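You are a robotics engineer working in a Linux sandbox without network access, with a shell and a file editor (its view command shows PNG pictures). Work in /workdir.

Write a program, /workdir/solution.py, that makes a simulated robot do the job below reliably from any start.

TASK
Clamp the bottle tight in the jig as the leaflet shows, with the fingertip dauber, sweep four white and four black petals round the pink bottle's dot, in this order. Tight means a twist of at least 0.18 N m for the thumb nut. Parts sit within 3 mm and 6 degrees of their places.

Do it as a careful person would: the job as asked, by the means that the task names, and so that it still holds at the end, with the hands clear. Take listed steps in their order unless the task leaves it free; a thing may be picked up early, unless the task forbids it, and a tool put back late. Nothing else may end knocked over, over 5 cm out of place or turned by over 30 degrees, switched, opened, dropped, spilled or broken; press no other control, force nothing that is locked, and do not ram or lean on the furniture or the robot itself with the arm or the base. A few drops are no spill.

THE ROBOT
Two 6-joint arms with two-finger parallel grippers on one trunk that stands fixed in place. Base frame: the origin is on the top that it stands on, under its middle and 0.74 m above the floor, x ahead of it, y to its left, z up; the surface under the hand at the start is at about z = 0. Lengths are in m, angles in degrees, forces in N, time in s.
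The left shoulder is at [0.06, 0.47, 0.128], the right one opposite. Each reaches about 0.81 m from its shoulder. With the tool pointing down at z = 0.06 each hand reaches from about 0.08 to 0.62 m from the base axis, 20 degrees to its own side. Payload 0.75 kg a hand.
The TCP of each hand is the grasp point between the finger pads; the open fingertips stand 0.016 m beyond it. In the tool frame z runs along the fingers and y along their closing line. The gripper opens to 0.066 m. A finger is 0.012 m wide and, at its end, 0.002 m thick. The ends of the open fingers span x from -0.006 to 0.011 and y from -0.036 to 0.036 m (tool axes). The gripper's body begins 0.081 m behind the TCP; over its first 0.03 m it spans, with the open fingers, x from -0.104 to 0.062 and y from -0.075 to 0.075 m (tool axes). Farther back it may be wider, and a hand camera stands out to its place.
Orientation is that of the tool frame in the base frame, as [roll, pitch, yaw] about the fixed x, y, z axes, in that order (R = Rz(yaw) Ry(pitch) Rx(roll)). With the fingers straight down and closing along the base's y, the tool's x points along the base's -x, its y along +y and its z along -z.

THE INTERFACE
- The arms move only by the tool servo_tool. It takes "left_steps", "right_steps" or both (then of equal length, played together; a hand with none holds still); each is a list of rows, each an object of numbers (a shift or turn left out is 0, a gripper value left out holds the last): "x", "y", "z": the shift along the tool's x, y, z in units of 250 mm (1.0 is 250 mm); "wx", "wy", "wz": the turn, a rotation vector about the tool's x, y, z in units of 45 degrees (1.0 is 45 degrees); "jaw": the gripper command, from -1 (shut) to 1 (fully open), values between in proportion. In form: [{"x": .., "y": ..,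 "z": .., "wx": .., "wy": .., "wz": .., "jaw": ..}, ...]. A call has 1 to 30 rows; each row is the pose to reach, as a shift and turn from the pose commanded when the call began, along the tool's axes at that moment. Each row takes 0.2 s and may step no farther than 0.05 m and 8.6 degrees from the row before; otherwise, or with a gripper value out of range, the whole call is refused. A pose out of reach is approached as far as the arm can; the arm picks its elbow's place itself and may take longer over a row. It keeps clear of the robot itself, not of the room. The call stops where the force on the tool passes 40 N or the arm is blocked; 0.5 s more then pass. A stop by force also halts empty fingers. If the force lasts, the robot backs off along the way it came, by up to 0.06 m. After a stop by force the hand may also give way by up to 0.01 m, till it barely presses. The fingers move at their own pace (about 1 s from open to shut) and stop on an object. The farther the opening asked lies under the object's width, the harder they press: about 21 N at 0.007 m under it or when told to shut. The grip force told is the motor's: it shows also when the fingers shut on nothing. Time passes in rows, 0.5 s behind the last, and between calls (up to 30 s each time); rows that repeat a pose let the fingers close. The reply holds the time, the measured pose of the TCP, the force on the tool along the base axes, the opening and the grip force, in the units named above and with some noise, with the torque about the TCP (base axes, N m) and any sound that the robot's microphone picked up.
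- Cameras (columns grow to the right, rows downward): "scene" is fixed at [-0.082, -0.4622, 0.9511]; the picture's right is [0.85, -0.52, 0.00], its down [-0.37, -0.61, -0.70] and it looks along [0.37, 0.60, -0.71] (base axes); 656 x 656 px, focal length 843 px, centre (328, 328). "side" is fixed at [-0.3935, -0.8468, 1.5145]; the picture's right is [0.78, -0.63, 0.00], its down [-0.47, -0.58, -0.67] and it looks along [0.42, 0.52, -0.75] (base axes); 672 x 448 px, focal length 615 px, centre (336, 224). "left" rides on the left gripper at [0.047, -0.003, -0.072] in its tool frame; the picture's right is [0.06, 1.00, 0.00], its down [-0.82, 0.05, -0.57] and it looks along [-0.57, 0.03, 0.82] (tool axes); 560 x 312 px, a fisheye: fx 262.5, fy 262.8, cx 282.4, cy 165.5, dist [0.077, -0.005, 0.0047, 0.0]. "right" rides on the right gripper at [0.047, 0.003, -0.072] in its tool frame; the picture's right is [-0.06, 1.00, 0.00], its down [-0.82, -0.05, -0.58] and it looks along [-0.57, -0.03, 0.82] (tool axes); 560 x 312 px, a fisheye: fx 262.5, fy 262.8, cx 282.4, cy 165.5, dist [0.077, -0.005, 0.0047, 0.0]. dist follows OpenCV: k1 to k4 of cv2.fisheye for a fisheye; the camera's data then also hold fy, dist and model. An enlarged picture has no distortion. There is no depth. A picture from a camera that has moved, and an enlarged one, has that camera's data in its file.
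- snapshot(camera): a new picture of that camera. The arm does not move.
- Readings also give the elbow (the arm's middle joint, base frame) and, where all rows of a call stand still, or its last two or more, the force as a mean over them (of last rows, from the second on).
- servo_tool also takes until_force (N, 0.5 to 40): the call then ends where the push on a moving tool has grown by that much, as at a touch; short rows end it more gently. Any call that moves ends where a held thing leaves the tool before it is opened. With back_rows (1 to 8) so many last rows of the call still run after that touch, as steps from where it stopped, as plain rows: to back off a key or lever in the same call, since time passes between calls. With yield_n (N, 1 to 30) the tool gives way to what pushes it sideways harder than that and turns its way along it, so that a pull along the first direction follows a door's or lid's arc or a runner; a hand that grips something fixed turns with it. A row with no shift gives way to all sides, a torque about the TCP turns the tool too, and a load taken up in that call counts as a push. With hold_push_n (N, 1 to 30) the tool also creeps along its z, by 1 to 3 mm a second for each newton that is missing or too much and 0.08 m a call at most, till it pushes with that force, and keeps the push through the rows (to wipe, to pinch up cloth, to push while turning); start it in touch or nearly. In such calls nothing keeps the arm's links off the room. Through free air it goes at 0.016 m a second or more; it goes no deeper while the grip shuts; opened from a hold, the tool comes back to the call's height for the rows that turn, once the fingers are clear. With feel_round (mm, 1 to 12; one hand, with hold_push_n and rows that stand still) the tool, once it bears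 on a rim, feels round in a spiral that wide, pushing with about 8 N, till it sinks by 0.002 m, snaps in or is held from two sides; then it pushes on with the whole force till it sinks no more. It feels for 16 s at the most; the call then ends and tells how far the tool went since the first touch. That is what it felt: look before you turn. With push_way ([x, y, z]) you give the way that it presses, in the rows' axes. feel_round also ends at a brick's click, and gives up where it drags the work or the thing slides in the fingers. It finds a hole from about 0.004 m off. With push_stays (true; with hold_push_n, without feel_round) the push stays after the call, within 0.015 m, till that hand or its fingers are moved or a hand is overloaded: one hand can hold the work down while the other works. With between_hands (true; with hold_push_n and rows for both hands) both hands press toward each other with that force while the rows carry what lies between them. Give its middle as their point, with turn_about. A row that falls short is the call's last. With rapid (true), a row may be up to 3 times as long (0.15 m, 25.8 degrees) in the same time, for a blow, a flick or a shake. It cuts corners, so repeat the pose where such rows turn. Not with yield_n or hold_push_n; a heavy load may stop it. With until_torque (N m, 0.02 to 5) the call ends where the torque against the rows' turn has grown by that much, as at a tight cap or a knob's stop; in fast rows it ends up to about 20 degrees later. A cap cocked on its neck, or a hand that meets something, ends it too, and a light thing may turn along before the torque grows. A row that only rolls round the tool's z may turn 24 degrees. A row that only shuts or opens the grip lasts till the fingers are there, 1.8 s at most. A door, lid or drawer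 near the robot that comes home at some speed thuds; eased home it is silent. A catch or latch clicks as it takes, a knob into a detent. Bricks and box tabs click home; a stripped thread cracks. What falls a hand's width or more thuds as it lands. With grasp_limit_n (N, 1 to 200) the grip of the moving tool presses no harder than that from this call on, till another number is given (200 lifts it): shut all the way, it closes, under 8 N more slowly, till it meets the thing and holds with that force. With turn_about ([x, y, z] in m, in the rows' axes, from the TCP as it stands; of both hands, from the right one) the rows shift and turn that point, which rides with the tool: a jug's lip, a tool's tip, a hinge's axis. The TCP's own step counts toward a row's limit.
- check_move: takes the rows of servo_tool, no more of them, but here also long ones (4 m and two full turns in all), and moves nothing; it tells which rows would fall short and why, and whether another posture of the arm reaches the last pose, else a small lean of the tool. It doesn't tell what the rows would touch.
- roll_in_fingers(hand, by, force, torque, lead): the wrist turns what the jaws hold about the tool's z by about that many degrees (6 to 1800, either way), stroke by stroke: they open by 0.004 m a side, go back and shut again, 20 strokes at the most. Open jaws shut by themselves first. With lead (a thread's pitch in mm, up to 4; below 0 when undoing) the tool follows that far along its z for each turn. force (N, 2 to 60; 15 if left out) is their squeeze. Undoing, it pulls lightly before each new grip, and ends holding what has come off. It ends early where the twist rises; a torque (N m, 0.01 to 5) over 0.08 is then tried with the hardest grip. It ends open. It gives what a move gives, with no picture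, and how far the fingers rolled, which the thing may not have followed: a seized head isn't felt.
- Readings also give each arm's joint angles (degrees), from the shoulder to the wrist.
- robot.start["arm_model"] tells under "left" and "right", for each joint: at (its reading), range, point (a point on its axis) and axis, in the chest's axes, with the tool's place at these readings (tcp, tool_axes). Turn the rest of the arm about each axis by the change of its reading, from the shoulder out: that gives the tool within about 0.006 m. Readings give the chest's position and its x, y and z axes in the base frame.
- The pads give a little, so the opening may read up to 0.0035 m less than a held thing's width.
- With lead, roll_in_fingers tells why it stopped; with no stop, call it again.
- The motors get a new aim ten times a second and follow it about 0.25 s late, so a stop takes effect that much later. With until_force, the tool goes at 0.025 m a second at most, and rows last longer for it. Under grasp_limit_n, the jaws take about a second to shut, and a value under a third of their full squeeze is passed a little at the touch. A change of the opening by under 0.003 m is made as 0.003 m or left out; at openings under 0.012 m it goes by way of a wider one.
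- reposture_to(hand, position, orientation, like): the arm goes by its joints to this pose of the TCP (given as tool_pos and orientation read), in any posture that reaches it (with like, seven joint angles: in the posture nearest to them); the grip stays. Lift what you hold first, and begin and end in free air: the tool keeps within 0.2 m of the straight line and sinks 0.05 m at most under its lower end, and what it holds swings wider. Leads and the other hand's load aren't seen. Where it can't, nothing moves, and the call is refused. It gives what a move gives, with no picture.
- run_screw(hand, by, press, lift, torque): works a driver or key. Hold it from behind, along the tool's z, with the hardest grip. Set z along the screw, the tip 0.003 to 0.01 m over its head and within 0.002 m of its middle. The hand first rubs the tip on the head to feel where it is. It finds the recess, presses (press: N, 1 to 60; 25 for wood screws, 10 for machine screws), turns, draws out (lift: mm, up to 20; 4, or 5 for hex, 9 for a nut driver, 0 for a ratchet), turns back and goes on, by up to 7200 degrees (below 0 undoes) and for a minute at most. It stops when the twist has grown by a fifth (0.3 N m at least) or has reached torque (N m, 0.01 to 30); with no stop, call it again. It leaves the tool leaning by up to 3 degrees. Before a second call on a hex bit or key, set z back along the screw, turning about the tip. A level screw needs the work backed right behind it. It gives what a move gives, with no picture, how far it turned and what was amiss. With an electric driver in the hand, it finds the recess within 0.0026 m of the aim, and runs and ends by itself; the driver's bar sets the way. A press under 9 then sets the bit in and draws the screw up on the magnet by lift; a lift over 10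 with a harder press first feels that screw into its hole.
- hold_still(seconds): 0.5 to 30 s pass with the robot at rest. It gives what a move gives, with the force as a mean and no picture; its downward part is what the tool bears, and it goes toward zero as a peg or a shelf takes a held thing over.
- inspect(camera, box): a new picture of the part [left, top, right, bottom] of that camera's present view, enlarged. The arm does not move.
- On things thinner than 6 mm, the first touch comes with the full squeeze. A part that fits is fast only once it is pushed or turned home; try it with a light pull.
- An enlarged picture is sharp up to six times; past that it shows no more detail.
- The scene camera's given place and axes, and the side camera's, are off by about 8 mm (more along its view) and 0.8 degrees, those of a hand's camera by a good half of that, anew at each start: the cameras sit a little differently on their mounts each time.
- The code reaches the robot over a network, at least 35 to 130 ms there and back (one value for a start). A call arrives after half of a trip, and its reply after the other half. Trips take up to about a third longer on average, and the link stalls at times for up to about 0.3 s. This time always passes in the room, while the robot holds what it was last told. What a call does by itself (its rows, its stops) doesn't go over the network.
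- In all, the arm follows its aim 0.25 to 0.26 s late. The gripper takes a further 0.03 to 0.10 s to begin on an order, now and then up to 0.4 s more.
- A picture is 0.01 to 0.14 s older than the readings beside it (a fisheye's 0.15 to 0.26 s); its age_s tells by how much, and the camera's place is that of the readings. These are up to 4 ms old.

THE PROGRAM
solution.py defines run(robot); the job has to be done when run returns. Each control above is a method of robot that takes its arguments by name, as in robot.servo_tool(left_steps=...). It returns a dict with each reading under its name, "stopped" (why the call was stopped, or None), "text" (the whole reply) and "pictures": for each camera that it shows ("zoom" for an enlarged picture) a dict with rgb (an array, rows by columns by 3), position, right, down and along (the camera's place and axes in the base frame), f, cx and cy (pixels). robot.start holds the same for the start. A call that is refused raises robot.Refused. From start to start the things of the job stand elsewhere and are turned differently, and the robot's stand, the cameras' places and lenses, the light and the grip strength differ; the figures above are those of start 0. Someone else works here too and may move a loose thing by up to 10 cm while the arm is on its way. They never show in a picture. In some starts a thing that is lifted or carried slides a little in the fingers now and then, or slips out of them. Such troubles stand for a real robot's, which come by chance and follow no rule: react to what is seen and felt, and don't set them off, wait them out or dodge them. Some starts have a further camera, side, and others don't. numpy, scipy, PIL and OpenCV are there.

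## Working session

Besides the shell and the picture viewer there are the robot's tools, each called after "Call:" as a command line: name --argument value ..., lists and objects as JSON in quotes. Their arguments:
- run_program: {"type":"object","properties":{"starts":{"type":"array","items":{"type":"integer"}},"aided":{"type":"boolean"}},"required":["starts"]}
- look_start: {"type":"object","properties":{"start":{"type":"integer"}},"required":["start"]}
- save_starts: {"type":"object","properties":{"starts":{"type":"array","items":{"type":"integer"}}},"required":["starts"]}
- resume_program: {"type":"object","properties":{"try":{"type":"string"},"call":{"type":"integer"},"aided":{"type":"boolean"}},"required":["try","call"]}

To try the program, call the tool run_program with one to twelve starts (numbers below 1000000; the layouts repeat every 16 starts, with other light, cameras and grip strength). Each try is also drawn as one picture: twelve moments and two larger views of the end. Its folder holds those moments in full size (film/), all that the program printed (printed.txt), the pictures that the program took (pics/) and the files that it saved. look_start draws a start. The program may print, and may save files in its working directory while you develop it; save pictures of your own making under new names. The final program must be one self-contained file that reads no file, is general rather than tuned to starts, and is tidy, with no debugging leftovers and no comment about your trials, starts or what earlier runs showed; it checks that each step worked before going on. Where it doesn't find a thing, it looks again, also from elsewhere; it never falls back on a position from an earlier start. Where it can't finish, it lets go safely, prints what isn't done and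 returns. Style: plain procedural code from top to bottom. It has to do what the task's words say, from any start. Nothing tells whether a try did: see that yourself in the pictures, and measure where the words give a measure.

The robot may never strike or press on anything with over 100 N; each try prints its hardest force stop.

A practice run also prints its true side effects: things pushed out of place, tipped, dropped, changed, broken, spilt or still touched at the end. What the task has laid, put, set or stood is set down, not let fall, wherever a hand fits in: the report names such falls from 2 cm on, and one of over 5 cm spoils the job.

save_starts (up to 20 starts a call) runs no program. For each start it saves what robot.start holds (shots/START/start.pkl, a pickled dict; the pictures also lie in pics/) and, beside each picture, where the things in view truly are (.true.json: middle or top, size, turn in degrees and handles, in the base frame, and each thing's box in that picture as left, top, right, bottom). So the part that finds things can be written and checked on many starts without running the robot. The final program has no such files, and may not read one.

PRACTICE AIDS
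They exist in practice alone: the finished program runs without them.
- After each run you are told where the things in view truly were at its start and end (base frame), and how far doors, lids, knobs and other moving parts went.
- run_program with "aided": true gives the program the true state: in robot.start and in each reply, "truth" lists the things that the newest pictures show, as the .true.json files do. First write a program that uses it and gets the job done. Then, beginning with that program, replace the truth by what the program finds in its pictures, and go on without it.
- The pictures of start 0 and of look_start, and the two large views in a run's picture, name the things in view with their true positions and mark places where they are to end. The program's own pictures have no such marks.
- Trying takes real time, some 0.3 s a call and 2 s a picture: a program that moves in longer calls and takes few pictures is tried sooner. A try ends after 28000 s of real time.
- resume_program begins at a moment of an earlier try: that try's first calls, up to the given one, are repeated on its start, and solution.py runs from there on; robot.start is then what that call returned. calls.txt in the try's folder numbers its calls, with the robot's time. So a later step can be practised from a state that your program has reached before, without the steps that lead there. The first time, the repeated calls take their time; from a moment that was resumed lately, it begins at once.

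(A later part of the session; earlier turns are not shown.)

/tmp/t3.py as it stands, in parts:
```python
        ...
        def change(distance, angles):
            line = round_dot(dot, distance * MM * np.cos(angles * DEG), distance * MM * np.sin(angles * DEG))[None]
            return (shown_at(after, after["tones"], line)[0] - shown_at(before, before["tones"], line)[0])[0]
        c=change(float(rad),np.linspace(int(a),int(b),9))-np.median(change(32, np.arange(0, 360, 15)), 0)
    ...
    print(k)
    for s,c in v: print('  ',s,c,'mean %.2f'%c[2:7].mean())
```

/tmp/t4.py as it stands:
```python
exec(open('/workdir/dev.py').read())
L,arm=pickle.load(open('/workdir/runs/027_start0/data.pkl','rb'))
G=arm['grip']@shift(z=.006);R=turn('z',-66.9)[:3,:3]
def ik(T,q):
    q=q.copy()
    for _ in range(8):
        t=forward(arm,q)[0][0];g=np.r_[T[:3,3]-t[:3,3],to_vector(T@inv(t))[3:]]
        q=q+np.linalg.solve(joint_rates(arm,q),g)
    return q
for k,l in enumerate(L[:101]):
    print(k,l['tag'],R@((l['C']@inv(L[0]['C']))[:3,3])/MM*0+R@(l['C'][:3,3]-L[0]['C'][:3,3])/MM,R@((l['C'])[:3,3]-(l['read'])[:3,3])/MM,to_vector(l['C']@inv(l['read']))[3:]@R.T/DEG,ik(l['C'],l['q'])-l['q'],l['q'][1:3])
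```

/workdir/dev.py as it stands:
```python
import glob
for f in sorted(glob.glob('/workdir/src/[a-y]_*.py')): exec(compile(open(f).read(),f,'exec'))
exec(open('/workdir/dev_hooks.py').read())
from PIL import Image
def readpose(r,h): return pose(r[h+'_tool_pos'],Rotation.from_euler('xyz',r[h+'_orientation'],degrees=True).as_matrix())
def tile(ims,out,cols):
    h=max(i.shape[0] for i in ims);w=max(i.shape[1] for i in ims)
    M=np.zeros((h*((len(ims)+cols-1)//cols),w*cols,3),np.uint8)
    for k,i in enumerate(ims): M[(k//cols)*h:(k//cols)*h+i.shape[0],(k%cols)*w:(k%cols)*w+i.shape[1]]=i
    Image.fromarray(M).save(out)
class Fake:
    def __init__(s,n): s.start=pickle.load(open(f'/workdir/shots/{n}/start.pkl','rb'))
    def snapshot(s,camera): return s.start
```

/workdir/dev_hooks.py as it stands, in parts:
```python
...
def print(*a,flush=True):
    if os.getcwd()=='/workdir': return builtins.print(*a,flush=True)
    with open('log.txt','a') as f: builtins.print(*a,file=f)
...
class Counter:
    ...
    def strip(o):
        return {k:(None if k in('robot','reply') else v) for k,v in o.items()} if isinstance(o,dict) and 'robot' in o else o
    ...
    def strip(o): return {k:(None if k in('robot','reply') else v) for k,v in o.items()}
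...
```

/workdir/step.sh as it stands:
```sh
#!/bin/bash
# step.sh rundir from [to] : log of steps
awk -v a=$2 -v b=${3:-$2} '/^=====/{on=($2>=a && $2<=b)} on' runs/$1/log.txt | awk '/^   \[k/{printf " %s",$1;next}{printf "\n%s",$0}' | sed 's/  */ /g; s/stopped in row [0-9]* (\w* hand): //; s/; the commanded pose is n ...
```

```bash
cd /workdir; sed -e 's/return (shown_at(after, after\["tones"\], line)\[0\] - shown_at(before, before\["tones"\], line)\[0\])\[0\]/return shown_at(after, after["tones"], line)[0][0]/' -e "s/'mean %.2f'%c\[2:7\].mean()/'med %.2f max %.2f'%(np.median(c),c[1:8].max())/" /tmp/t3.py > /tmp/t4.py; python3 /tmp/t4.py | head -45; python3 - <<'E'
import re
for s in (16,17,18,19,20,21,22,24,25,27):
    for l in open('/workdir/runs/046_start%d/log.txt'%s):
        if l.startswith('DOT') or l.startswith('bottle off'): last=l if l.startswith('DOT') else None; print(s,l.strip()[:70])
E
```

```text
('white', '-5', '95')
   16 [-0.14 -0.15 -0.15 -0.15 -0.14 -0.11 -0.12 -0.14 -0.14] med -0.14 max -0.11
   17 [-0.17 -0.17 -0.17 -0.17 -0.17 -0.17 -0.17 -0.17 -0.17] med -0.17 max -0.17
   18 [-0.16 -0.16 -0.17 -0.16 -0.17 -0.16 -0.16 -0.17 -0.17] med -0.16 max -0.16
   19 [-0.14 -0.15 -0.15 -0.14 -0.16 -0.17 -0.15 -0.15 -0.14] med -0.15 max -0.14
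   20 [-0.14 -0.14 -0.14 -0.14 -0.14 -0.15 -0.14 -0.15 -0.14] med -0.14 max -0.14
   21 [-0.14 -0.14 -0.14 -0.14 -0.12 -0.09 -0.11 -0.13 -0.14] med -0.14 max -0.09
   22 [-0.14 -0.15 -0.15 -0.15 -0.15 -0.15 -0.15 -0.15 -0.15] med -0.15 max -0.15
   24 [-0.14 -0.14 -0.14 -0.13 -0.13 -0.13 -0.13 -0.14 -0.14] med -0.14 max -0.13
   25 [-0.14 -0.15 -0.15 -0.14 -0.15 -0.15 -0.15 -0.15 -0.14] med -0.15 max -0.14
   27 [-0.14 -0.15 -0.15 -0.15 -0.15 -0.15 -0.15 -0.15 -0.15] med -0.15 max -0.15
('white', '185', '85')
   16 [-0.14 -0.14 -0.15 -0.15 -0.15 -0.15 -0.15 -0.15 -0.15] med -0.15 max -0.14
   17 [-0.04 -0.14 -0.17 -0.17 -0.17 -0.17 -0.17 -0.17 -0.17] med -0.17 max -0.14
   18 [-0.06 -0.14 -0.15 -0.14 -0.14 -0.15 -0.15 -0.15 -0.14] med -0.14 max -0.14
   19 [-0.14 -0.15 -0.15 -0.14 -0.13 -0.15 -0.15 -0.15 -0.15] med -0.15 max -0.13
   20 [-0.14 -0.14 -0.15 -0.14 -0.14 -0.15 -0.15 -0.15 -0.15] med -0.15 max -0.14
   21 [-0.06 -0.14 -0.14 -0.14 -0.14 -0.15 -0.15 -0.15 -0.15] med -0.14 max -0.14
   22 [-0.15 -0.15 -0.15 -0.15 -0.15 -0.15 -0.15 -0.15 -0.14] med -0.15 max -0.15
   24 [-0.14 -0.14 -0.14 -0.15 -0.13 -0.14 -0.14 -0.14 -0.13] med -0.14 max -0.13
   25 [-0.13 -0.13 -0.14 -0.15 -0.15 -0.15 -0.16 -0.15 -0.15] med -0.15 max -0.13
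   27 [-0.15 -0.15 -0.15 -0.15 -0.15 -0.15 -0.13 -0.14 -0.15] med -0.15 max -0.13
('white', '5', '-95')
   16 [-0.14 -0.14 -0.14 -0.12 -0.06 -0.07 -0.1  -0.13 -0.12] med -0.12 max -0.06
   17 [-0.16 -0.15 -0.13 -0.04 -0.06 -0.09 -0.12 -0.14 -0.12] med -0.12 max -0.04
   18 [-0.14 -0.14 -0.13 -0.04 -0.04 -0.06 -0.1  -0.12 -0.12] med -0.12 max -0.04
   19 [-0.14 -0.14 -0.14 -0.13 -0.03 -0.07 -0.1  -0.12 -0.13] med -0.13 max -0.03
   20 [-0.14 -0.15 -0.15 -0.13 -0.04 -0.08 -0.11 -0.14 -0.13] med -0.13 max -0.04
   21 [-0.15 -0.14 -0.14 -0.05 -0.05 -0.08 -0.11 -0.13 -0.13] med -0.13 max -0.05
   22 [-0.15 -0.15 -0.14 -0.13 -0.07 -0.07 -0.11 -0.13 -0.13] med -0.13 max -0.07
   24 [-0.14 -0.14 -0.14 -0.13 -0.03 -0.08 -0.1  -0.13 -0.12] med -0.13 max -0.03
   25 [-0.15 -0.15 -0.14 -0.01 -0.02 -0.09 -0.11 -0.14 -0.13] med -0.13 max -0.01
   27 [-0.14 -0.14 -0.14 -0.12 -0.03 -0.07 -0.1  -0.12 -0.13] med -0.12 max -0.03
('white', '175', '275')
   16 [-0.14 -0.14 -0.14 -0.14 -0.14 -0.14 -0.14 -0.14 -0.13] med -0.14 max -0.14
   17 [-0.13 -0.13 -0.14 -0.14 -0.15 -0.15 -0.15 -0.14 -0.14] med -0.14 max -0.13
   18 [-0.14 -0.14 -0.14 -0.14 -0.14 -0.14 -0.15 -0.14 -0.13] med -0.14 max -0.14
   19 [-0.14 -0.14 -0.14 -0.14 -0.14 -0.14 -0.14 -0.13 -0.13] med -0.14 max -0.13
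   20 [-0.14 -0.14 -0.14 -0.15 -0.15 -0.15 -0.15 -0.14 -0.14] med -0.14 max -0.14
   21 [-0.13 -0.13 -0.14 -0.14 -0.14 -0.14 -0.14 -0.14 -0.14] med -0.14 max -0.13
   22 [-0.15 -0.14 -0.15 -0.15 -0.15 -0.15 -0.14 -0.15 -0.13] med -0.15 max -0.14
   24 [-0.14 -0.14 -0.14 -0.14 -0.14 -0.15 -0.14 -0.14 -0.13] med -0.14 max -0.14
   25 [-0.13 -0.14 -0.14 -0.14 -0.15 -0.15 -0.15 -0.14 -0.14] med -0.14 max -0.14
   27 [-0.14 -0.14 -0.14 -0.14 -0.14 -0.15 -0.15 -0.14 -0.13] med -0.14 max -0.14
('black', '-50', '50')
16 bottle off [-2.32  0.95  0.63  0.   -0.07  0.22] {True: 0.0035, False:
16 bottle off [-0.07  0.35  0.24  0.    0.01  0.07] {True: 0.0035, False:
16 DOT [  1.3  -55.86 108.28   1.63   1.63  89.99]
17 bottle off [-2.39  0.52  0.42  0.   -0.08  0.14] {True: 0.0035, False:
17 bottle off [ 0.97  0.35  0.23  0.   -0.01 -0.3 ] {True: 0.0035, False:
17 DOT [  1.08 -56.97 108.28   1.36   1.36  89.99]
18 bottle off [-2.04  0.39  0.45  0.   -0.09  0.17] {True: 0.0035, False:
18 bottle off [-0.26 -0.07  0.36  0.   -0.04  0.3 ] {True: 0.0035, False:
18 DOT [  1.12 -55.01 108.28   1.41   1.41  89.99]
19 bottle off [-1.95  0.27  0.51  0.   -0.13  0.21] {True: 0.0035, False:
19 bottle off [-0.63  0.09  0.4   0.   -0.12  0.2 ] {True: 0.0035, False:
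19 DOT [  0.59 -55.   108.3    0.75   0.75  90.  ]
20 bottle off [-1.08  1.05  0.37 -0.   -0.08  0.  ] {True: 0.0035, False:
20 DOT [  0.92 -55.08 108.29   1.15   1.15  89.99]
21 bottle off [-1.83  0.21  0.23  0.   -0.01  0.35] {True: 0.0035, False:
21 bottle off [-0.55  0.61  0.23  0.   -0.01  0.01] {True: 0.0035, False:
21 DOT [  0.77 -55.37 108.29   0.97   0.97  90.  ]
22 bottle off [-2.59  0.32  0.43  0.   -0.05  0.16] {True: 0.0035, False:
22 bottle off [-0.19  0.2   0.45  0.   -0.08  0.34] {True: 0.0035, False:
22 DOT [  1.05 -55.3  108.28   1.33   1.33  89.99]
24 bottle off [-2.67  0.43  0.13 -0.    0.    0.07] {True: 0.0035, False:
24 bottle off [ 0.04  0.91  0.09 -0.   -0.05 -0.24] {True: 0.0035, False:
24 DOT [  0.99 -56.01 108.29   1.24   1.24  89.99]
25 bottle off [-2.16  0.06 -0.17 -0.    0.13 -0.04] {True: 0.0035, False:
25 bottle off [-0.49  0.49 -0.19 -0.    0.08 -0.19] {True: 0.0035, False:
25 DOT [  0.78 -55.42 108.29   0.98   0.98  90.  ]
27 bottle off [-3.83  0.8   0.08  0.    0.03 -0.08] {True: 0.0035, False:
27 bottle off [ 2.33  0.95  0.3  -0.   -0.09 -0.37] {True: 0.0035, False:
27 bottle off [-1.93 -0.06  0.16  0.    0.03  0.45] {True: 0.0035, False:
27 bottle off [-1.25  0.74  0.38  0.   -0.08  0.41] {True: np.float64(0.0
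27 DOT [  1.78 -54.54 108.26   2.24   2.24  89.98]Traceback (most recent call last):
  File "/tmp/t4.py", line 22, in <module>
    for s,c in v: print('  ',s,c,'med %.2f max %.2f'%(np.median(c),c[1:8].max()))
                  ~~~~~^^^^^^^^^^^^^^^^^^^^^^^^^^^^^^^^^^^^^^^^^^^^^^^^^^^^^^^^^^
  File "/workdir/solution.py", line 2233, in print
    if os.getcwd()=='/workdir': return builtins.print(*a,flush=True)
                                       ~~~~~~~~~~~~~~^^^^^^^^^^^^^^^
BrokenPipeError: [Errno 32] Broken pipe
Exception ignored on flushing sys.stdout:
BrokenPipeError: [Errno 32] Broken pipe
```

```bash
cd /workdir; python3 /tmp/t4.py > /tmp/o.txt; tail -45 /tmp/o.txt; for s in 18 25 ; do k=$(grep -E "^=====.*white 15.8 5 -95" runs/046_start$s/log.txt | awk '{print $2}'); echo "## $s"; ./step.sh 046_start$s $k | grep -E "^ r " | cut -c1-100; done
```

```text
('black', '-50', '50')
   16 [0.14 0.2  0.11 0.07 0.03 0.02 0.13 0.24 0.3 ] med 0.13 max 0.24
   17 [0.18 0.03 0.06 0.09 0.14 0.15 0.21 0.22 0.23] med 0.15 max 0.22
   17 [0.12 0.02 0.04 0.08 0.12 0.13 0.19 0.21 0.22] med 0.12 max 0.21
   18 [ 0.02 -0.08  0.07  0.19  0.22  0.23  0.26  0.27  0.27] med 0.22 max 0.27
   19 [ 0.19  0.12  0.01 -0.   -0.01 -0.02  0.05  0.13  0.21] med 0.05 max 0.13
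   20 [0.06 0.14 0.14 0.04 0.02 0.01 0.14 0.28 0.34] med 0.14 max 0.28
   21 [ 0.13 -0.07  0.02 -0.03 -0.06 -0.    0.15  0.26  0.29] med 0.02 max 0.26
   22 [ 0.15  0.14  0.03 -0.   -0.01  0.01  0.12  0.24  0.31] med 0.12 max 0.24
   24 [ 0.1   0.14  0.09 -0.    0.02  0.13  0.23  0.14  0.14] med 0.13 max 0.23
   25 [ 0.02 -0.06  0.04 -0.02 -0.03 -0.02  0.12  0.24  0.24] med 0.02 max 0.24
   27 [ 0.03  0.14  0.04 -0.02 -0.02 -0.02  0.09  0.24  0.35] med 0.04 max 0.24
('black', '130', '230')
   16 [ 0.04 -0.09 -0.17 -0.19 -0.2  -0.19 -0.19 -0.04  0.04] med -0.17 max -0.04
   17 [ 0.04 -0.06 -0.11 -0.13 -0.16 -0.16 -0.15 -0.1  -0.01] med -0.11 max -0.06
   18 [ 0.01 -0.05 -0.11 -0.11 -0.18 -0.21 -0.17 -0.07  0.05] med -0.11 max -0.05
   19 [ 0.07 -0.1  -0.25 -0.2  -0.23 -0.22 -0.17  0.05  0.12] med -0.17 max 0.05
   20 [ 0.02 -0.12 -0.18 -0.18 -0.19 -0.2  -0.23 -0.14  0.  ] med -0.18 max -0.12
   21 [ 0.03 -0.15 -0.24 -0.23 -0.19 -0.19 -0.16  0.    0.07] med -0.16 max 0.00
   22 [ 0.12 -0.04 -0.12 -0.18 -0.23 -0.21 -0.17 -0.02  0.04] med -0.12 max -0.02
   24 [-0.22 -0.09 -0.14 -0.16 -0.18 -0.18 -0.18 -0.1   0.03] med -0.16 max -0.09
   25 [ 0.   -0.11 -0.13 -0.11 -0.08 -0.12 -0.15 -0.09  0.01] med -0.11 max -0.08
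   27 [ 0.17 -0.03 -0.14 -0.19 -0.24 -0.21 -0.23 -0.15  0.01] med -0.15 max -0.03
('black', '140', '40')
   16 [-0.21 -0.2  -0.11 -0.05 -0.04  0.01  0.09  0.15  0.17] med -0.04 max 0.15
   17 [-0.14 -0.14 -0.1  -0.04 -0.04 -0.07 -0.01  0.01  0.08] med -0.04 max 0.01
   18 [-0.17 -0.27 -0.22 -0.11 -0.06  0.    0.07  0.12  0.17] med -0.06 max 0.12
   19 [-0.27 -0.39 -0.19 -0.04 -0.05  0.02  0.07  0.01 -0.06] med -0.05 max 0.07
   20 [-0.26 -0.32 -0.19 -0.04 -0.01  0.02  0.09  0.09  0.11] med -0.01 max 0.09
   21 [-0.35 -0.39 -0.28 -0.11 -0.07 -0.04  0.    0.06  0.08] med -0.07 max 0.06
   22 [-0.13 -0.15 -0.05  0.01 -0.01  0.05  0.12  0.14  0.13] med 0.01 max 0.14
   24 [-0.24 -0.35 -0.21 -0.05 -0.04  0.    0.06  0.04  0.07] med -0.04 max 0.06
   25 [-0.25 -0.33 -0.25 -0.11 -0.06 -0.06  0.    0.02  0.07] med -0.06 max 0.02
   27 [-0.19  0.06  0.25  0.3   0.33  0.34  0.34  0.35  0.27] med 0.30 max 0.35
('black', '220', '320')
   16 [-0.32 -0.26 -0.19 -0.16 -0.15 -0.15 -0.12 -0.06  0.11] med -0.15 max -0.06
   17 [-0.42 -0.34 -0.26 -0.2  -0.19 -0.19 -0.19 -0.17 -0.17] med -0.19 max -0.17
   18 [-0.39 -0.29 -0.18 -0.13 -0.12 -0.14 -0.16 -0.18 -0.17] med -0.17 max -0.12
   19 [-0.22 -0.21 -0.13 -0.13 -0.17 -0.17 -0.12  0.01  0.12] med -0.13 max 0.01
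   20 [-0.53 -0.34 -0.22 -0.19 -0.18 -0.18 -0.23 -0.42 -0.15] med -0.22 max -0.18
   21 [-0.36 -0.26 -0.18 -0.15 -0.14 -0.15 -0.16 -0.16 -0.17] med -0.16 max -0.14
   22 [-0.37 -0.29 -0.22 -0.19 -0.19 -0.18 -0.16 -0.11  0.03] med -0.19 max -0.11
   24 [-0.36 -0.27 -0.16 -0.14 -0.17 -0.17 -0.18 -0.21  0.02] med -0.17 max -0.14
   25 [-0.4  -0.23 -0.12 -0.1  -0.13 -0.16 -0.17 -0.38 -0.27] med -0.17 max -0.10
   27 [-0.37 -0.23 -0.18 -0.16 -0.14 -0.13 -0.1  -0.12  0.02] med -0.14 max -0.10
## 18
 r 18.4 a 4 h -2.5 extra [0.62 1.26 0. ] lead [ 2.16 7.46 -2.01]
 r 17.9 a -3 h -2.3 extra [1.36 1.67 0. ] lead [ 3.13 6.45 -2.26]
 r 17.6 a -5 h -2.2 extra [1.84 2.73 0. ] lead [ 3.24 8.08 -2.54]
 r 16.1 a -13 h -2.0 extra [1.92 2.78 0. ] lead [ 2.71 6.58 -2.49]
 r 15.9 a -19 h -1.9 extra [1.91 3.12 0. ] lead [ 2.45 7.05 -2.72]
 r 15.7 a -35 h -2.0 extra [1.69 2.41 0. ] lead [ 1.95 4.49 -2.11]
 r 16.1 a -41 h -1.9 extra [1.79 2.83 0. ] lead [ 2.65 5.92 -2.92]
 r 16.4 a -50 h -1.7 extra [1.85 2.82 0. ] lead [ 2.77 4.83 -2.91]
 r 16.4 a -56 h -1.6 extra [2.07 3. 0. ] lead [ 3.35 4.55 -3.2 ]
 r 16.2 a -64 h -1.6 extra [2.13 3.15 0. ] lead [ 3.27 4.07 -3.34]
 r 16.2 a -71 h -1.5 extra [2.25 3.33 0. ] lead [ 3.52 3.97 -3.45]
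 r 16.0 a -73 h -1.5 extra [2.74 3.85 0. ] lead [ 4.63 4.4 -3.69]
 r 15.7 a -81 h -1.5 extra [2.66 4.12 0. ] lead [ 3.69 4.32 -3.7 ]
 r 16.0 a -88 h -1.6 extra [2.69 4.33 0. ] lead [ 3.92 4.24 -3.5 ]
 r 15.8 a -97 h -1.6 extra [2.5 4.51 0. ] lead [ 3.5 3.24 -3.66]
## 25
 r 16.3 a -0 h 1.7 extra [0.09 0.36 0. ] lead [ 0.72 5.35 -1.98]
 r 16.9 a -7 h 1.9 extra [0.47 0.62 0. ] lead [ 1.49 5.08 -2.18]
 r 16.9 a -7 h 1.8 extra [0.71 1.57 0. ] lead [ 1.65 6.81 -2.42]
 r 16.3 a -8 h 1.9 extra [0.76 2.4 0. ] lead [ 1.41 7.41 -2.5 ]
 r 16.6 a -11 h 1.9 extra [0.98 3.05 0. ] lead [ 1.82 7.73 -2.35]
 r 16.1 a -15 h 1.7 extra [1.09 3.51 0. ] lead [ 1.82 7.8 -2.2 ]
 r 15.5 a -37 h 1.8 extra [0.89 1.56 0. ] lead [ 1.15 2.06 -1.22]
 r 15.5 a -44 h 1.8 extra [0.91 1.61 0. ] lead [ 1.62 4.15 -2.23]
 r 15.6 a -50 h 2.1 extra [1.03 1.56 0. ] lead [ 1.94 3.74 -2.47]
 r 15.3 a -53 h 2.2 extra [1.28 1.92 0. ] lead [ 2.46 4.37 -2.89]
 r 14.9 a -56 h 2.1 extra [1.39 2.36 0. ] lead [ 2.36 4.94 -2.97]
 r 15.2 a -61 h 2.5 extra [1.52 2.45 0. ] lead [ 2.47 4.54 -2.94]
 r 16.4 a -72 h 2.0 extra [1.57 1.74 0. ] lead [ 2.5 2.32 -1.68]
 r 16.0 a -77 h 1.9 extra [1.99 1.56 0. ] lead [ 3.82 0.77 -2.24]
 r 15.1 a -86 h 1.9 extra [1.85 1.49 0. ] lead [ 2.82 1.05 -2.61]
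 r 15.1 a -88 h 1.8 extra [2.43 1.71 0. ] lead [ 4.4 2.32 -2.46]
 r 15.3 a -98 h 1.6 extra [2.28 1.62 0. ] lead [ 3.18 1.57 -2.28]
```

```bash
cd /workdir; ls; wc -l src/*; cat build.sh; cat src/j_paint.py src/k_main.py
```

```text
__pycache__
build.sh
dev.py
dev_hooks.py
dev_vis.py
last.sh
mont.py
pics
runs
shots
solution.py
src
start0
step.sh
sum.sh
tools
zs.py
    63 src/a_geom.py
   205 src/b_shapes.py
   282 src/c_vision.py
   197 src/d_arm.py
   144 src/e_plan.py
   110 src/f_look.py
    95 src/g_find.py
   220 src/g_survey.py
   413 src/h_handle.py
    88 src/i_nuts.py
   279 src/j_paint.py
   130 src/k_main.py
  2226 total
#!/bin/bash
# build.sh main.py : development build
cat src/[a-y]_*.py dev_hooks.py "$@" > solution.py && python3 -m py_compile solution.py

# ---------------------------------------------------------------- the dauber

DAUBER_GRIP = grip_pose(0, 38, -28)
DAUBER_SEAT = (0, 0, 4 * MM)    # where its tip stands in the block


def facing(arm, point):
    """The upright dauber's pose with its tip at a point, turned so that the hand leans toward the arm's foot."""
    return pose(point) @ turn("z", np.arctan2(*(arm["foot"] - point)[1::-1]) / DEG)


def take_dauber(arm, room):
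    """Draws the dauber out of its block, which is found under it."""
    dauber = loose(room, HANDLE)[0]
    holder = {**placed(HOLDER["shape"], shift(*dauber["pose"][:2, 3])), "kind": HOLDER}
    set_opening(arm, 34, 4)
    travel(arm, room, facing(arm, dauber["pose"][:3, 3]) @ shift(0.04, 0, 0.03) @ DAUBER_GRIP)
    for way, mm, degrees in (((0.015, 0, 0.005), 6, 25), ((0, 0, 0), 2, 2)):
        view = snapshot(arm)
        if not sight_part(arm, room, holder, view, mm, degrees):
            raise Failed("the dauber's block is not where it was")
        dauber["pose"] = upright = facing(arm, carry(holder["pose"], DAUBER_SEAT))
        if not sight_part(arm, room, dauber, view, 1, 0, 3):
            raise Failed("the dauber is not seen in its block")
        dauber["pose"] = upright
        glide(arm, facing(arm, dauber["pose"][:3, 3]) @ shift(*way) @ DAUBER_GRIP, 10)
    settle(arm, facing(arm, dauber["pose"][:3, 3]) @ DAUBER_GRIP, (1, 1, 1.5), 1.0)
    arm["grip"] = inv(hand_pose(arm)) @ dauber["pose"]
    set_opening(arm, 0, 3)
    debug("closed", arm["opening"])
    if not 11 < arm["opening"] < 20:
        raise Failed("the fingers missed the dauber")
    room["parts"] = [part for part in room["parts"] if part["kind"] is not HOLDER] + [holder]
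    dauber.update(kind=DAUBER, shape=DAUBER["shape"])
    arm["load"] = dauber
    glide(arm, shift(z=0.05) @ hand_pose(arm), 6)
    sight_load(arm, room, snapshot(arm))


def come_to_holder(arm, room, holder):
    """Brings the held dauber over its block, which is searched for if it is not where it was."""
    for attempt in range(2):
        if attempt:
            views = look_round(arm, room, FAR_FAN)
            near = np.linalg.norm(level(0) - holder["pose"][:3, 3], axis=-1) < 0.15
            holder["pose"] = find_flat(views, holder["shape"], near & open_table(arm, room))
            refine(views, holder, [])
        travel(arm, room, shift(z=0.055) @ facing(arm, carry(holder["pose"], DAUBER_SEAT)) @ inv(arm["grip"]))
        if sight_part(arm, room, holder, snapshot(arm), 6, 25, rise=1):
            return
    raise Failed("the dauber's block is not found")


def put_dauber_back(arm, room):
    """Stands the dauber in its block, without pushing: the fit is close and the block is light."""
    if not arm["load"]:
        take_dauber(arm, room)
    dauber, holder = arm["load"], loose(room, HOLDER)[0]
    come_to_holder(arm, room, holder)
    for _ in range(4):
        for height, mm in ((42, 6), (36, 2)):
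            view = snapshot(arm)
            sight_load(arm, room, view)
            if not sight_part(arm, room, holder, view, mm, mm):
                raise Failed("the dauber's block is not where it was")
            place = facing(arm, carry(holder["pose"], DAUBER_SEAT))
            settle(arm, shift(z=height * MM) @ place, (0.8, 0.8, 2), 0.7, point=arm["grip"])
        ease_down(arm, place, 18)
        if off_place(arm, place)[2] < 6 * MM:
            break
        glide(arm, shift(z=0.045 - off_place(arm, place)[2]) @ hand_pose(arm), 6)
    else:
        raise Failed("the dauber does not go into its block")
    let_go(arm, 19)
    dauber.update(kind=HANDLE, shape=HANDLE["shape"], pose=place)
    look_at_seated(arm, room, dauber)
    if np.linalg.norm(dauber["pose"][:3, 3] - place[:3, 3]) > 7 * MM:
        raise Failed("the dauber does not stand in its block")


# ---------------------------------------------------------------- painting

BALL = shift(z=6 * MM)         # the middle of the dauber's round tip
BODY = 35.8 * MM               # the bottle's radius
PRESS = 2.0 * MM               # how far the tip's command lies under what it touches, for a good newton
FRICTION = 0.7
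GIVE = np.array([[0.4, 0, -0.25], [0, 2.85, 0], [-0.25, 0, 1]])    # the arm's relative give: inward, sideways, upward


def ball(arm):
    return (hand_pose(arm) @ arm["grip"] @ BALL)[:3, 3]


def round_dot(dot, along, across, above=0.0):
    """Points over the bottle's side, from their distances along its surface from the dot."""
    angle = np.asarray(across) / BODY
    return carry(dot, np.stack([along + 0 * angle, (BODY + above) * np.sin(angle), (BODY + above) * np.cos(angle) - BODY], -1))


def creep(arm, point, elbow=0.4):
    """Sends the tip's command to a point and tilts the hand so that the elbow opens by at least so many degrees.

    The joints then keep sliding the same way and their friction stays the same, so that the
    command's lead over the tip tells how hard it presses. Returns that lead.
    """
    aim, held = arm["aim"], inv(arm["grip"] @ BALL)
    inward = unit((arm["foot"] - aim[:3, 3]) * [1, 1, 0])
    tilted = Rotation.from_rotvec(np.outer([0, 1], np.cross(inward, [0, 0, DEG]))).as_matrix() @ aim[:3, :3]
    angles = [angles_for(arm, T @ held) for T in (aim, pose(point, tilted[0]), pose(point, tilted[1]))]
    if any(each is None for each in angles):
        raise Failed("the dauber's way is out of reach")
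    before, level, leaning = angles
    tilt = max((before[2] - elbow - level[2]) / (leaning[2] - level[2]), 0.2)
    tools = forward(arm, np.array([before, level + tilt * (leaning - level)]))[0]
    play(arm, [row(to_vector(inv(tools[0]) @ tools[1]))])
    arm["aim"] = true_pose(arm, level + tilt * (leaning - level)) @ inv(held)
    return arm["aim"][:3, 3] - ball(arm)


def touch_down(arm, point, doubt):
    """Sets the tip's middle lightly down on a point whose height is known within doubt.

    Returns the lead that the command has in free air.
    """
    above = facing(arm, point) @ shift(0.008, 0, doubt + 0.013) @ turn("y", 9)
    settle(arm, above, (3, 3, 2), 1.5, point=arm["grip"] @ BALL)
    arm["aim"] = hand_pose(arm) @ arm["grip"] @ BALL
    leads = [creep(arm, arm["aim"][:3, 3] - 0.004 * above[:3, 0], 2.0) for _ in range(2)][1:]
    for height in (6, 4, 2, 0):
        lead = np.r_[np.mean(leads[-2:], 0)[:2], np.mean(leads, 0)[2]]
        leads.append(creep(arm, point + lead + [0, 0, doubt + height * MM]))
    debug("leads", np.array(leads)[:, 2] / MM)
    lead, stalled = np.mean(leads[-4:], 0), False
    while ball(arm)[2] > point[2] - doubt - 2 * MM:
        height = ball(arm)[2]
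        creep(arm, np.r_[point[:2], height - (2 if stalled else 1) * PRESS] + lead)
        debug("   down", (ball(arm) - point) / MM, (arm["aim"][:3, 3] - ball(arm) - lead) / MM)
        if stalled and height - ball(arm)[2] < 0.8 * MM:
            return lead
        stalled = height - ball(arm)[2] < 0.8 * MM
    raise Failed("the dauber's tip meets nothing")


def sweep(arm, dot, radius, start, end):
    """Sweeps one petal, an arc round the dot. The arm is soft sideways: its command must run ahead by what it gives."""
    def arc(angle):
        place = radius * np.cos(angle * DEG), radius * np.sin(angle * DEG)
        point = round_dot(dot, *place, 6 * MM)
        return point, unit(point - round_dot(dot, *place))

    point, normal = arc(start)
    lead, axes = touch_down(arm, point, 3 * MM), facing(arm, point)[:3, :3]
    sunk = (ball(arm) - point) @ normal / normal[2]
    stride, angle, extra = np.sign(end - start) * 2.2 * MM / radius / DEG, start, np.zeros(3)
    for _ in range(40):
        if (end - angle) / stride < 0.3:
            glide(arm, shift(z=0.03) @ hand_pose(arm), 15)
            return
        point, normal = arc(angle + stride)
        way = arc(angle + 1.4 * stride)[0] - ball(arm)
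        way = unit(way - (way @ normal) * normal)
        push = FRICTION * way - normal
        ahead = axes @ (GIVE @ axes.T @ (PRESS * push / -push[2]) + [0, 0.8 * MM * way @ axes[:, 1], 0])
        now = creep(arm, point + lead + ahead + extra + [0, 0, sunk])
        miss = point - ball(arm)
        height = -miss @ normal / normal[2]
        sunk = max(min(sunk, (sunk + height) / 2), height - PRESS / 2)
        extra += 0.4 * (miss + [0, 0, height]) * [1, 1, 0]
        local = carry(inv(dot), ball(arm))
        across = BODY * np.arctan2(local[1], local[2] + BODY)
        angle += wrap(np.arctan2(across, local[0]) / DEG - angle)
        debug("  r %.1f a %.0f h %.1f" % (np.hypot(local[0], across) / MM, angle, height / MM), "extra", extra @ axes / MM, "lead", (now - lead) @ axes / MM)
        if np.linalg.norm(now - lead) > 0.02 or np.linalg.norm(miss) > 0.008:
            break
    raise Failed("the dauber does not get along its petal")


def look_past_dauber(arm, room, point, aside=0.04):
    """A view of a point from beside it, with the dauber upright and measured afresh."""
    travel(arm, room, facing(arm, point) @ shift(0.04, aside, 0.05) @ inv(arm["grip"]))
    view = snapshot(arm)
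    for _ in range(2):
        sight_load(arm, room, view)
    sight_jig(arm, room, view)
    return with_tones(arm, view)


def tip_paint(arm, view):
    """The paint that shows on the dauber's tip, or None."""
    spots = np.array(list(product((2.5, 4), (-2, 0, 2), (2, 3)))) * MM
    light, _, yellow = np.median(sample(view["tones"], project(view, carry(inv(arm["mount"]) @ arm["grip"], spots))), 0)
    debug("tip", light, yellow)
    return "black" if light < -0.52 else "white" if yellow < -0.1 else None


def sight_paints(arm, room):
    """Finds the blobs on the palette afresh: from either side of it, else from high above."""
    middle = (room["paints"]["white"] + room["paints"]["black"]) / 2
    for aside in (0.065, -0.065, None):
        views = [look_past_dauber(arm, room, middle + [0, 0, 0.01], aside)] if aside else look_round(arm, room, FAR_FAN)
        record("pal", arm, views[0], grip=arm["grip"])
        paints = find_paints(views, middle, 0.13)
        if paints:
            room["paints"] = paints
            return
    raise Failed("the palette is not found")


def dip(arm, room, paint):
    """Loads the dauber's tip from a blob on the palette."""
    sight_paints(arm, room)
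    point = room["paints"][paint] + [0, 0, 8 * MM]
    travel(arm, room, facing(arm, point) @ shift(0.008, 0, 0.03) @ inv(arm["grip"]))
    touch_down(arm, point, 5 * MM)
    debug("dip", (ball(arm) - point) / MM)
    glide(arm, shift(z=0.04) @ hand_pose(arm), 15)


def unrolled(view, dot, reach):
    """The bottle's side round a dot, in cells of half a millimetre: distances along and across, tones and what is shown."""
    along, across = np.meshgrid(*[np.arange(-half, half, 0.5 * MM) for half in reach])
    return (along, across, *shown_at(view, view["tones"], round_dot(dot, along, across)))


def sight_dot(view, dot, reach):
    """The dot's frame, from the darkest spot on the bottle within reach (along, across) of a guess; None if there is none."""
    along, across, tones, shown = unrolled(view, dot, np.array(reach) + 0.012)
    light = tones[..., 0]
    dark = (cv2.GaussianBlur(light, (0, 0), 14) - cv2.GaussianBlur(light, (0, 0), 4)) * (cv2.erode(np.uint8(shown), np.ones((25, 25))) > 0)
    dark *= (np.abs(along) < reach[0]) & (np.abs(across) < reach[1])
    spot = np.array([along.flat[dark.argmax()], across.flat[dark.argmax()]])
    if dark.max() < 0.1:
        return None
    for _ in range(3):
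        near = np.hypot(along - spot[0], across - spot[1]) < 9 * MM
        weight = (np.percentile(light[near], 80) - 0.1 - light).clip(0) * near
        spot = np.array([(weight * along).sum(), (weight * across).sum()]) / weight.sum()
    debug("dot by", spot / MM, "darkness", dark.max())
    return dot @ shift(spot[0], 0, -BODY) @ turn("x", -spot[1] / BODY / DEG) @ shift(z=BODY)


def find_dot(arm, room):
    """Finds the dot on the bottle's upper side, from one side of it or else from the other."""
    guess = room["jig"]["pose"] @ shift(0, -0.055, AXIS * MM + BODY) @ turn("z", 90)
    for aside in (0.04, -0.04):
        view = look_past_dauber(arm, room, guess[:3, 3], aside)
        record("d", arm, view, dot=guess, grip=arm["grip"])
        room["dot"] = sight_dot(view, guess, (0.03, 0.022))
        if room["dot"] is not None:
            debug("DOT", where(room, room["dot"]))
            return
    raise Failed("the bottle's dot is not found")


def paint_petal(arm, room, paint, radius, start, end):
    """Dips the dauber, sees that its tip has taken the paint, and sweeps a petal. Returns whether the petal shows."""
    if not arm["load"]:
        take_dauber(arm, room)
    if room["dot"] is None:
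        find_dot(arm, room)
    dip(arm, room, paint)
    dot = room["dot"]
    before = look_past_dauber(arm, room, dot[:3, 3])
    record("w", arm, before, dot=dot, grip=arm["grip"])
    if tip_paint(arm, before) != paint:
        raise Failed("the dauber has not taken the %s paint" % paint)
    glide(arm, facing(arm, dot[:3, 3]) @ shift(0.02, 0, 0.03) @ inv(arm["grip"]))
    sweep(arm, dot, radius * MM, start, end)
    after = look_past_dauber(arm, room, dot[:3, 3])
    record("w", arm, after, dot=dot, grip=arm["grip"])

    def change(distance, angles):
        line = round_dot(dot, distance * MM * np.cos(angles * DEG), distance * MM * np.sin(angles * DEG))[None]
        return (shown_at(after, after["tones"], line)[0] - shown_at(before, before["tones"], line)[0])[0]

    light, red, _ = change(radius, np.linspace(start, end, 13)).min(0) - np.median(change(32, np.arange(0, 360, 15)), 0)
    debug("petal change", light, red)
    return (red if paint == "white" else light) < -0.04

# ---------------------------------------------------------------- the job

# For each arm: where it looks from, and what it looks for.
DUTIES = {"left": (NEAR_FAN + FAR_FAN[::-1], ((BOTTLE, 1), (STOP, 2), (SADDLE, 2), (REST, 1), (BAR, 1), (NUT, 2))),
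          "right": (FAR_FAN, ((HANDLE, 1),))}
# Petals: the paint, the distance from the dot in mm, and the angles at which the arc starts and ends.
PETALS = [("white", 15.8, *ends) for ends in ((-5, 95), (185, 85), (5, -95), (175, 275))]
PETALS += [("black", 13.3, *ends) for ends in ((-50, 50), (130, 230), (140, 40), (220, 320))]


def get_clear(arm, room):
    """After a failed step: finds out whether the hand still holds its part, and draws it away from the work."""
    note(arm, arm["robot"].hold_still(seconds=1.0))
    if arm["opening"] < EMPTY:
        arm["load"] = None
    if arm["load"]:
        glide(arm, shift(z=0.015) @ hand_pose(arm), 5)
        sight_load(arm, room, snapshot(arm))
    else:
        set_opening(arm, max(arm["opening"] + 10, 30), 3)
        if hand_pose(arm)[2, 3] < 0.17:
            glide(arm, hand_pose(arm) @ shift(z=-0.03), 8)
    rise_clear(arm, room)


def persist(arm, room, step, *arguments):
    """Does a step; where it fails, gets clear, looks over the table again and starts it anew."""
    for attempt in range(6):
        try:
            if attempt:
                get_clear(arm, room)
                if not arm["load"] and room["walls"]:
                    find_loose(arm, room, *DUTIES[arm["side"]])
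            mark(step, arguments, attempt)
            return step(arm, room, *arguments)
        except Failed as failure:
            print("Trouble:", failure)
            trouble = failure
    raise trouble


def put_down(arm, room):
    """Ends an arm's work safely: stands whatever it holds on the table, and goes home."""
    get_clear(arm, room)
    if arm["load"]:
        if arm["load"]["kind"] is DAUBER:
            put_dauber_back(arm, room)
        elif arm["load"]["kind"] is BOTTLE:
            lay_bottle(arm, room)
        else:
            set_aside(arm, room)
    go_home(arm, room)


def survey(left, right, room):
    """Calibrates both arms on the jig, and finds the walls, the rack and the loose parts."""
    persist(right, room, calibrate_on_jig)
    views = persist(right, room, look_round, DUTIES["right"][0])
    persist(right, room, go_home)
    persist(left, room, calibrate_on_jig)
    left_views = persist(left, room, look_round, DUTIES["left"][0])
    room["walls"] = find_walls(left_views + views)
    room["racks"] = find_rack(left, room, left_views)
    persist(left, room, find_loose, *DUTIES["left"], left_views)


def find_tools(arm, room):
    """Finds the dauber and the paints on the palette."""
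    views = find_loose(arm, room, *DUTIES["right"])
    room["paints"] = find_paints(views, arm["foot"] + [0.35, 0.2, 0], 0.35)
    if not room["paints"]:
        room["paints"] = find_paints(look_round(arm, room, FAR_FAN, -10), arm["foot"] + [0.35, 0.2, 0], 0.35)
    if not room["paints"]:
        raise Failed("the palette is not found")


def run(robot):
    robot = Counter(robot)
    left, right = new_arm(robot, "left"), new_arm(robot, "right")
    room = {"jig": None, "racks": [], "parts": [], "walls": [], "paints": None, "dot": None}
    STATE.update(robot=robot, left=left, right=right, room=room)
    to_do = ["saddles", "end stops", "neck rest", "bottle", "clamp bar", "thumb nuts", "white petals", "black petals",
             "dauber back in its block"]
    arm = None
    try:
        room["jig"] = find_jig(robot)
        survey(left, right, room)
        arm = left
        for y in (-105, -15):
            persist(arm, room, fit_part, SADDLE, (0, y, SLOT_FLOOR), 12)
        to_do.remove("saddles")
        for y in (-154, 154):
            persist(arm, room, fit_part, STOP, (0, y, SLOT_FLOOR), 12)
        to_do.remove("end stops")
        persist(arm, room, fit_part, REST, (0, 90, PLATE), 105)
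        to_do.remove("neck rest")
        persist(arm, room, fit_bottle)
        to_do.remove("bottle")
        persist(arm, room, fit_part, BAR, (0, 90, 92), 31)
        to_do.remove("clamp bar")
        nuts = []
        for x, y in STUDS[::-1]:
            nuts.append(persist(arm, room, fit_part, NUT, (x, y, 113), 10))
            persist(arm, room, fasten, nuts[-1])
        persist(arm, room, fasten, nuts[0])
        to_do.remove("thumb nuts")
        persist(arm, room, go_home)

        arm = right
        persist(arm, room, find_tools)
        for paint in ("white", "black"):
            for petal in PETALS:
                if petal[0] == paint and not any(persist(arm, room, paint_petal, *petal) for _ in range(2)):
                    print("A %s petal is swept, but hardly shows." % paint)
            to_do.remove(paint + " petals")
        persist(arm, room, put_dauber_back)
        to_do.remove("dauber back in its block")
        persist(arm, room, go_home)
        print("The bottle is clamped and the petals are painted.")
    except Failed as failure:
        print("Stopped: %s. Not done: %s." % (failure, ", ".join(to_do) or "going home"))
        for _ in range(3 if arm else 0):
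            try:
                put_down(arm, room)
                break
            except Failed as further:
                print("Trouble:", further)
    finally:
        finish(robot)
```

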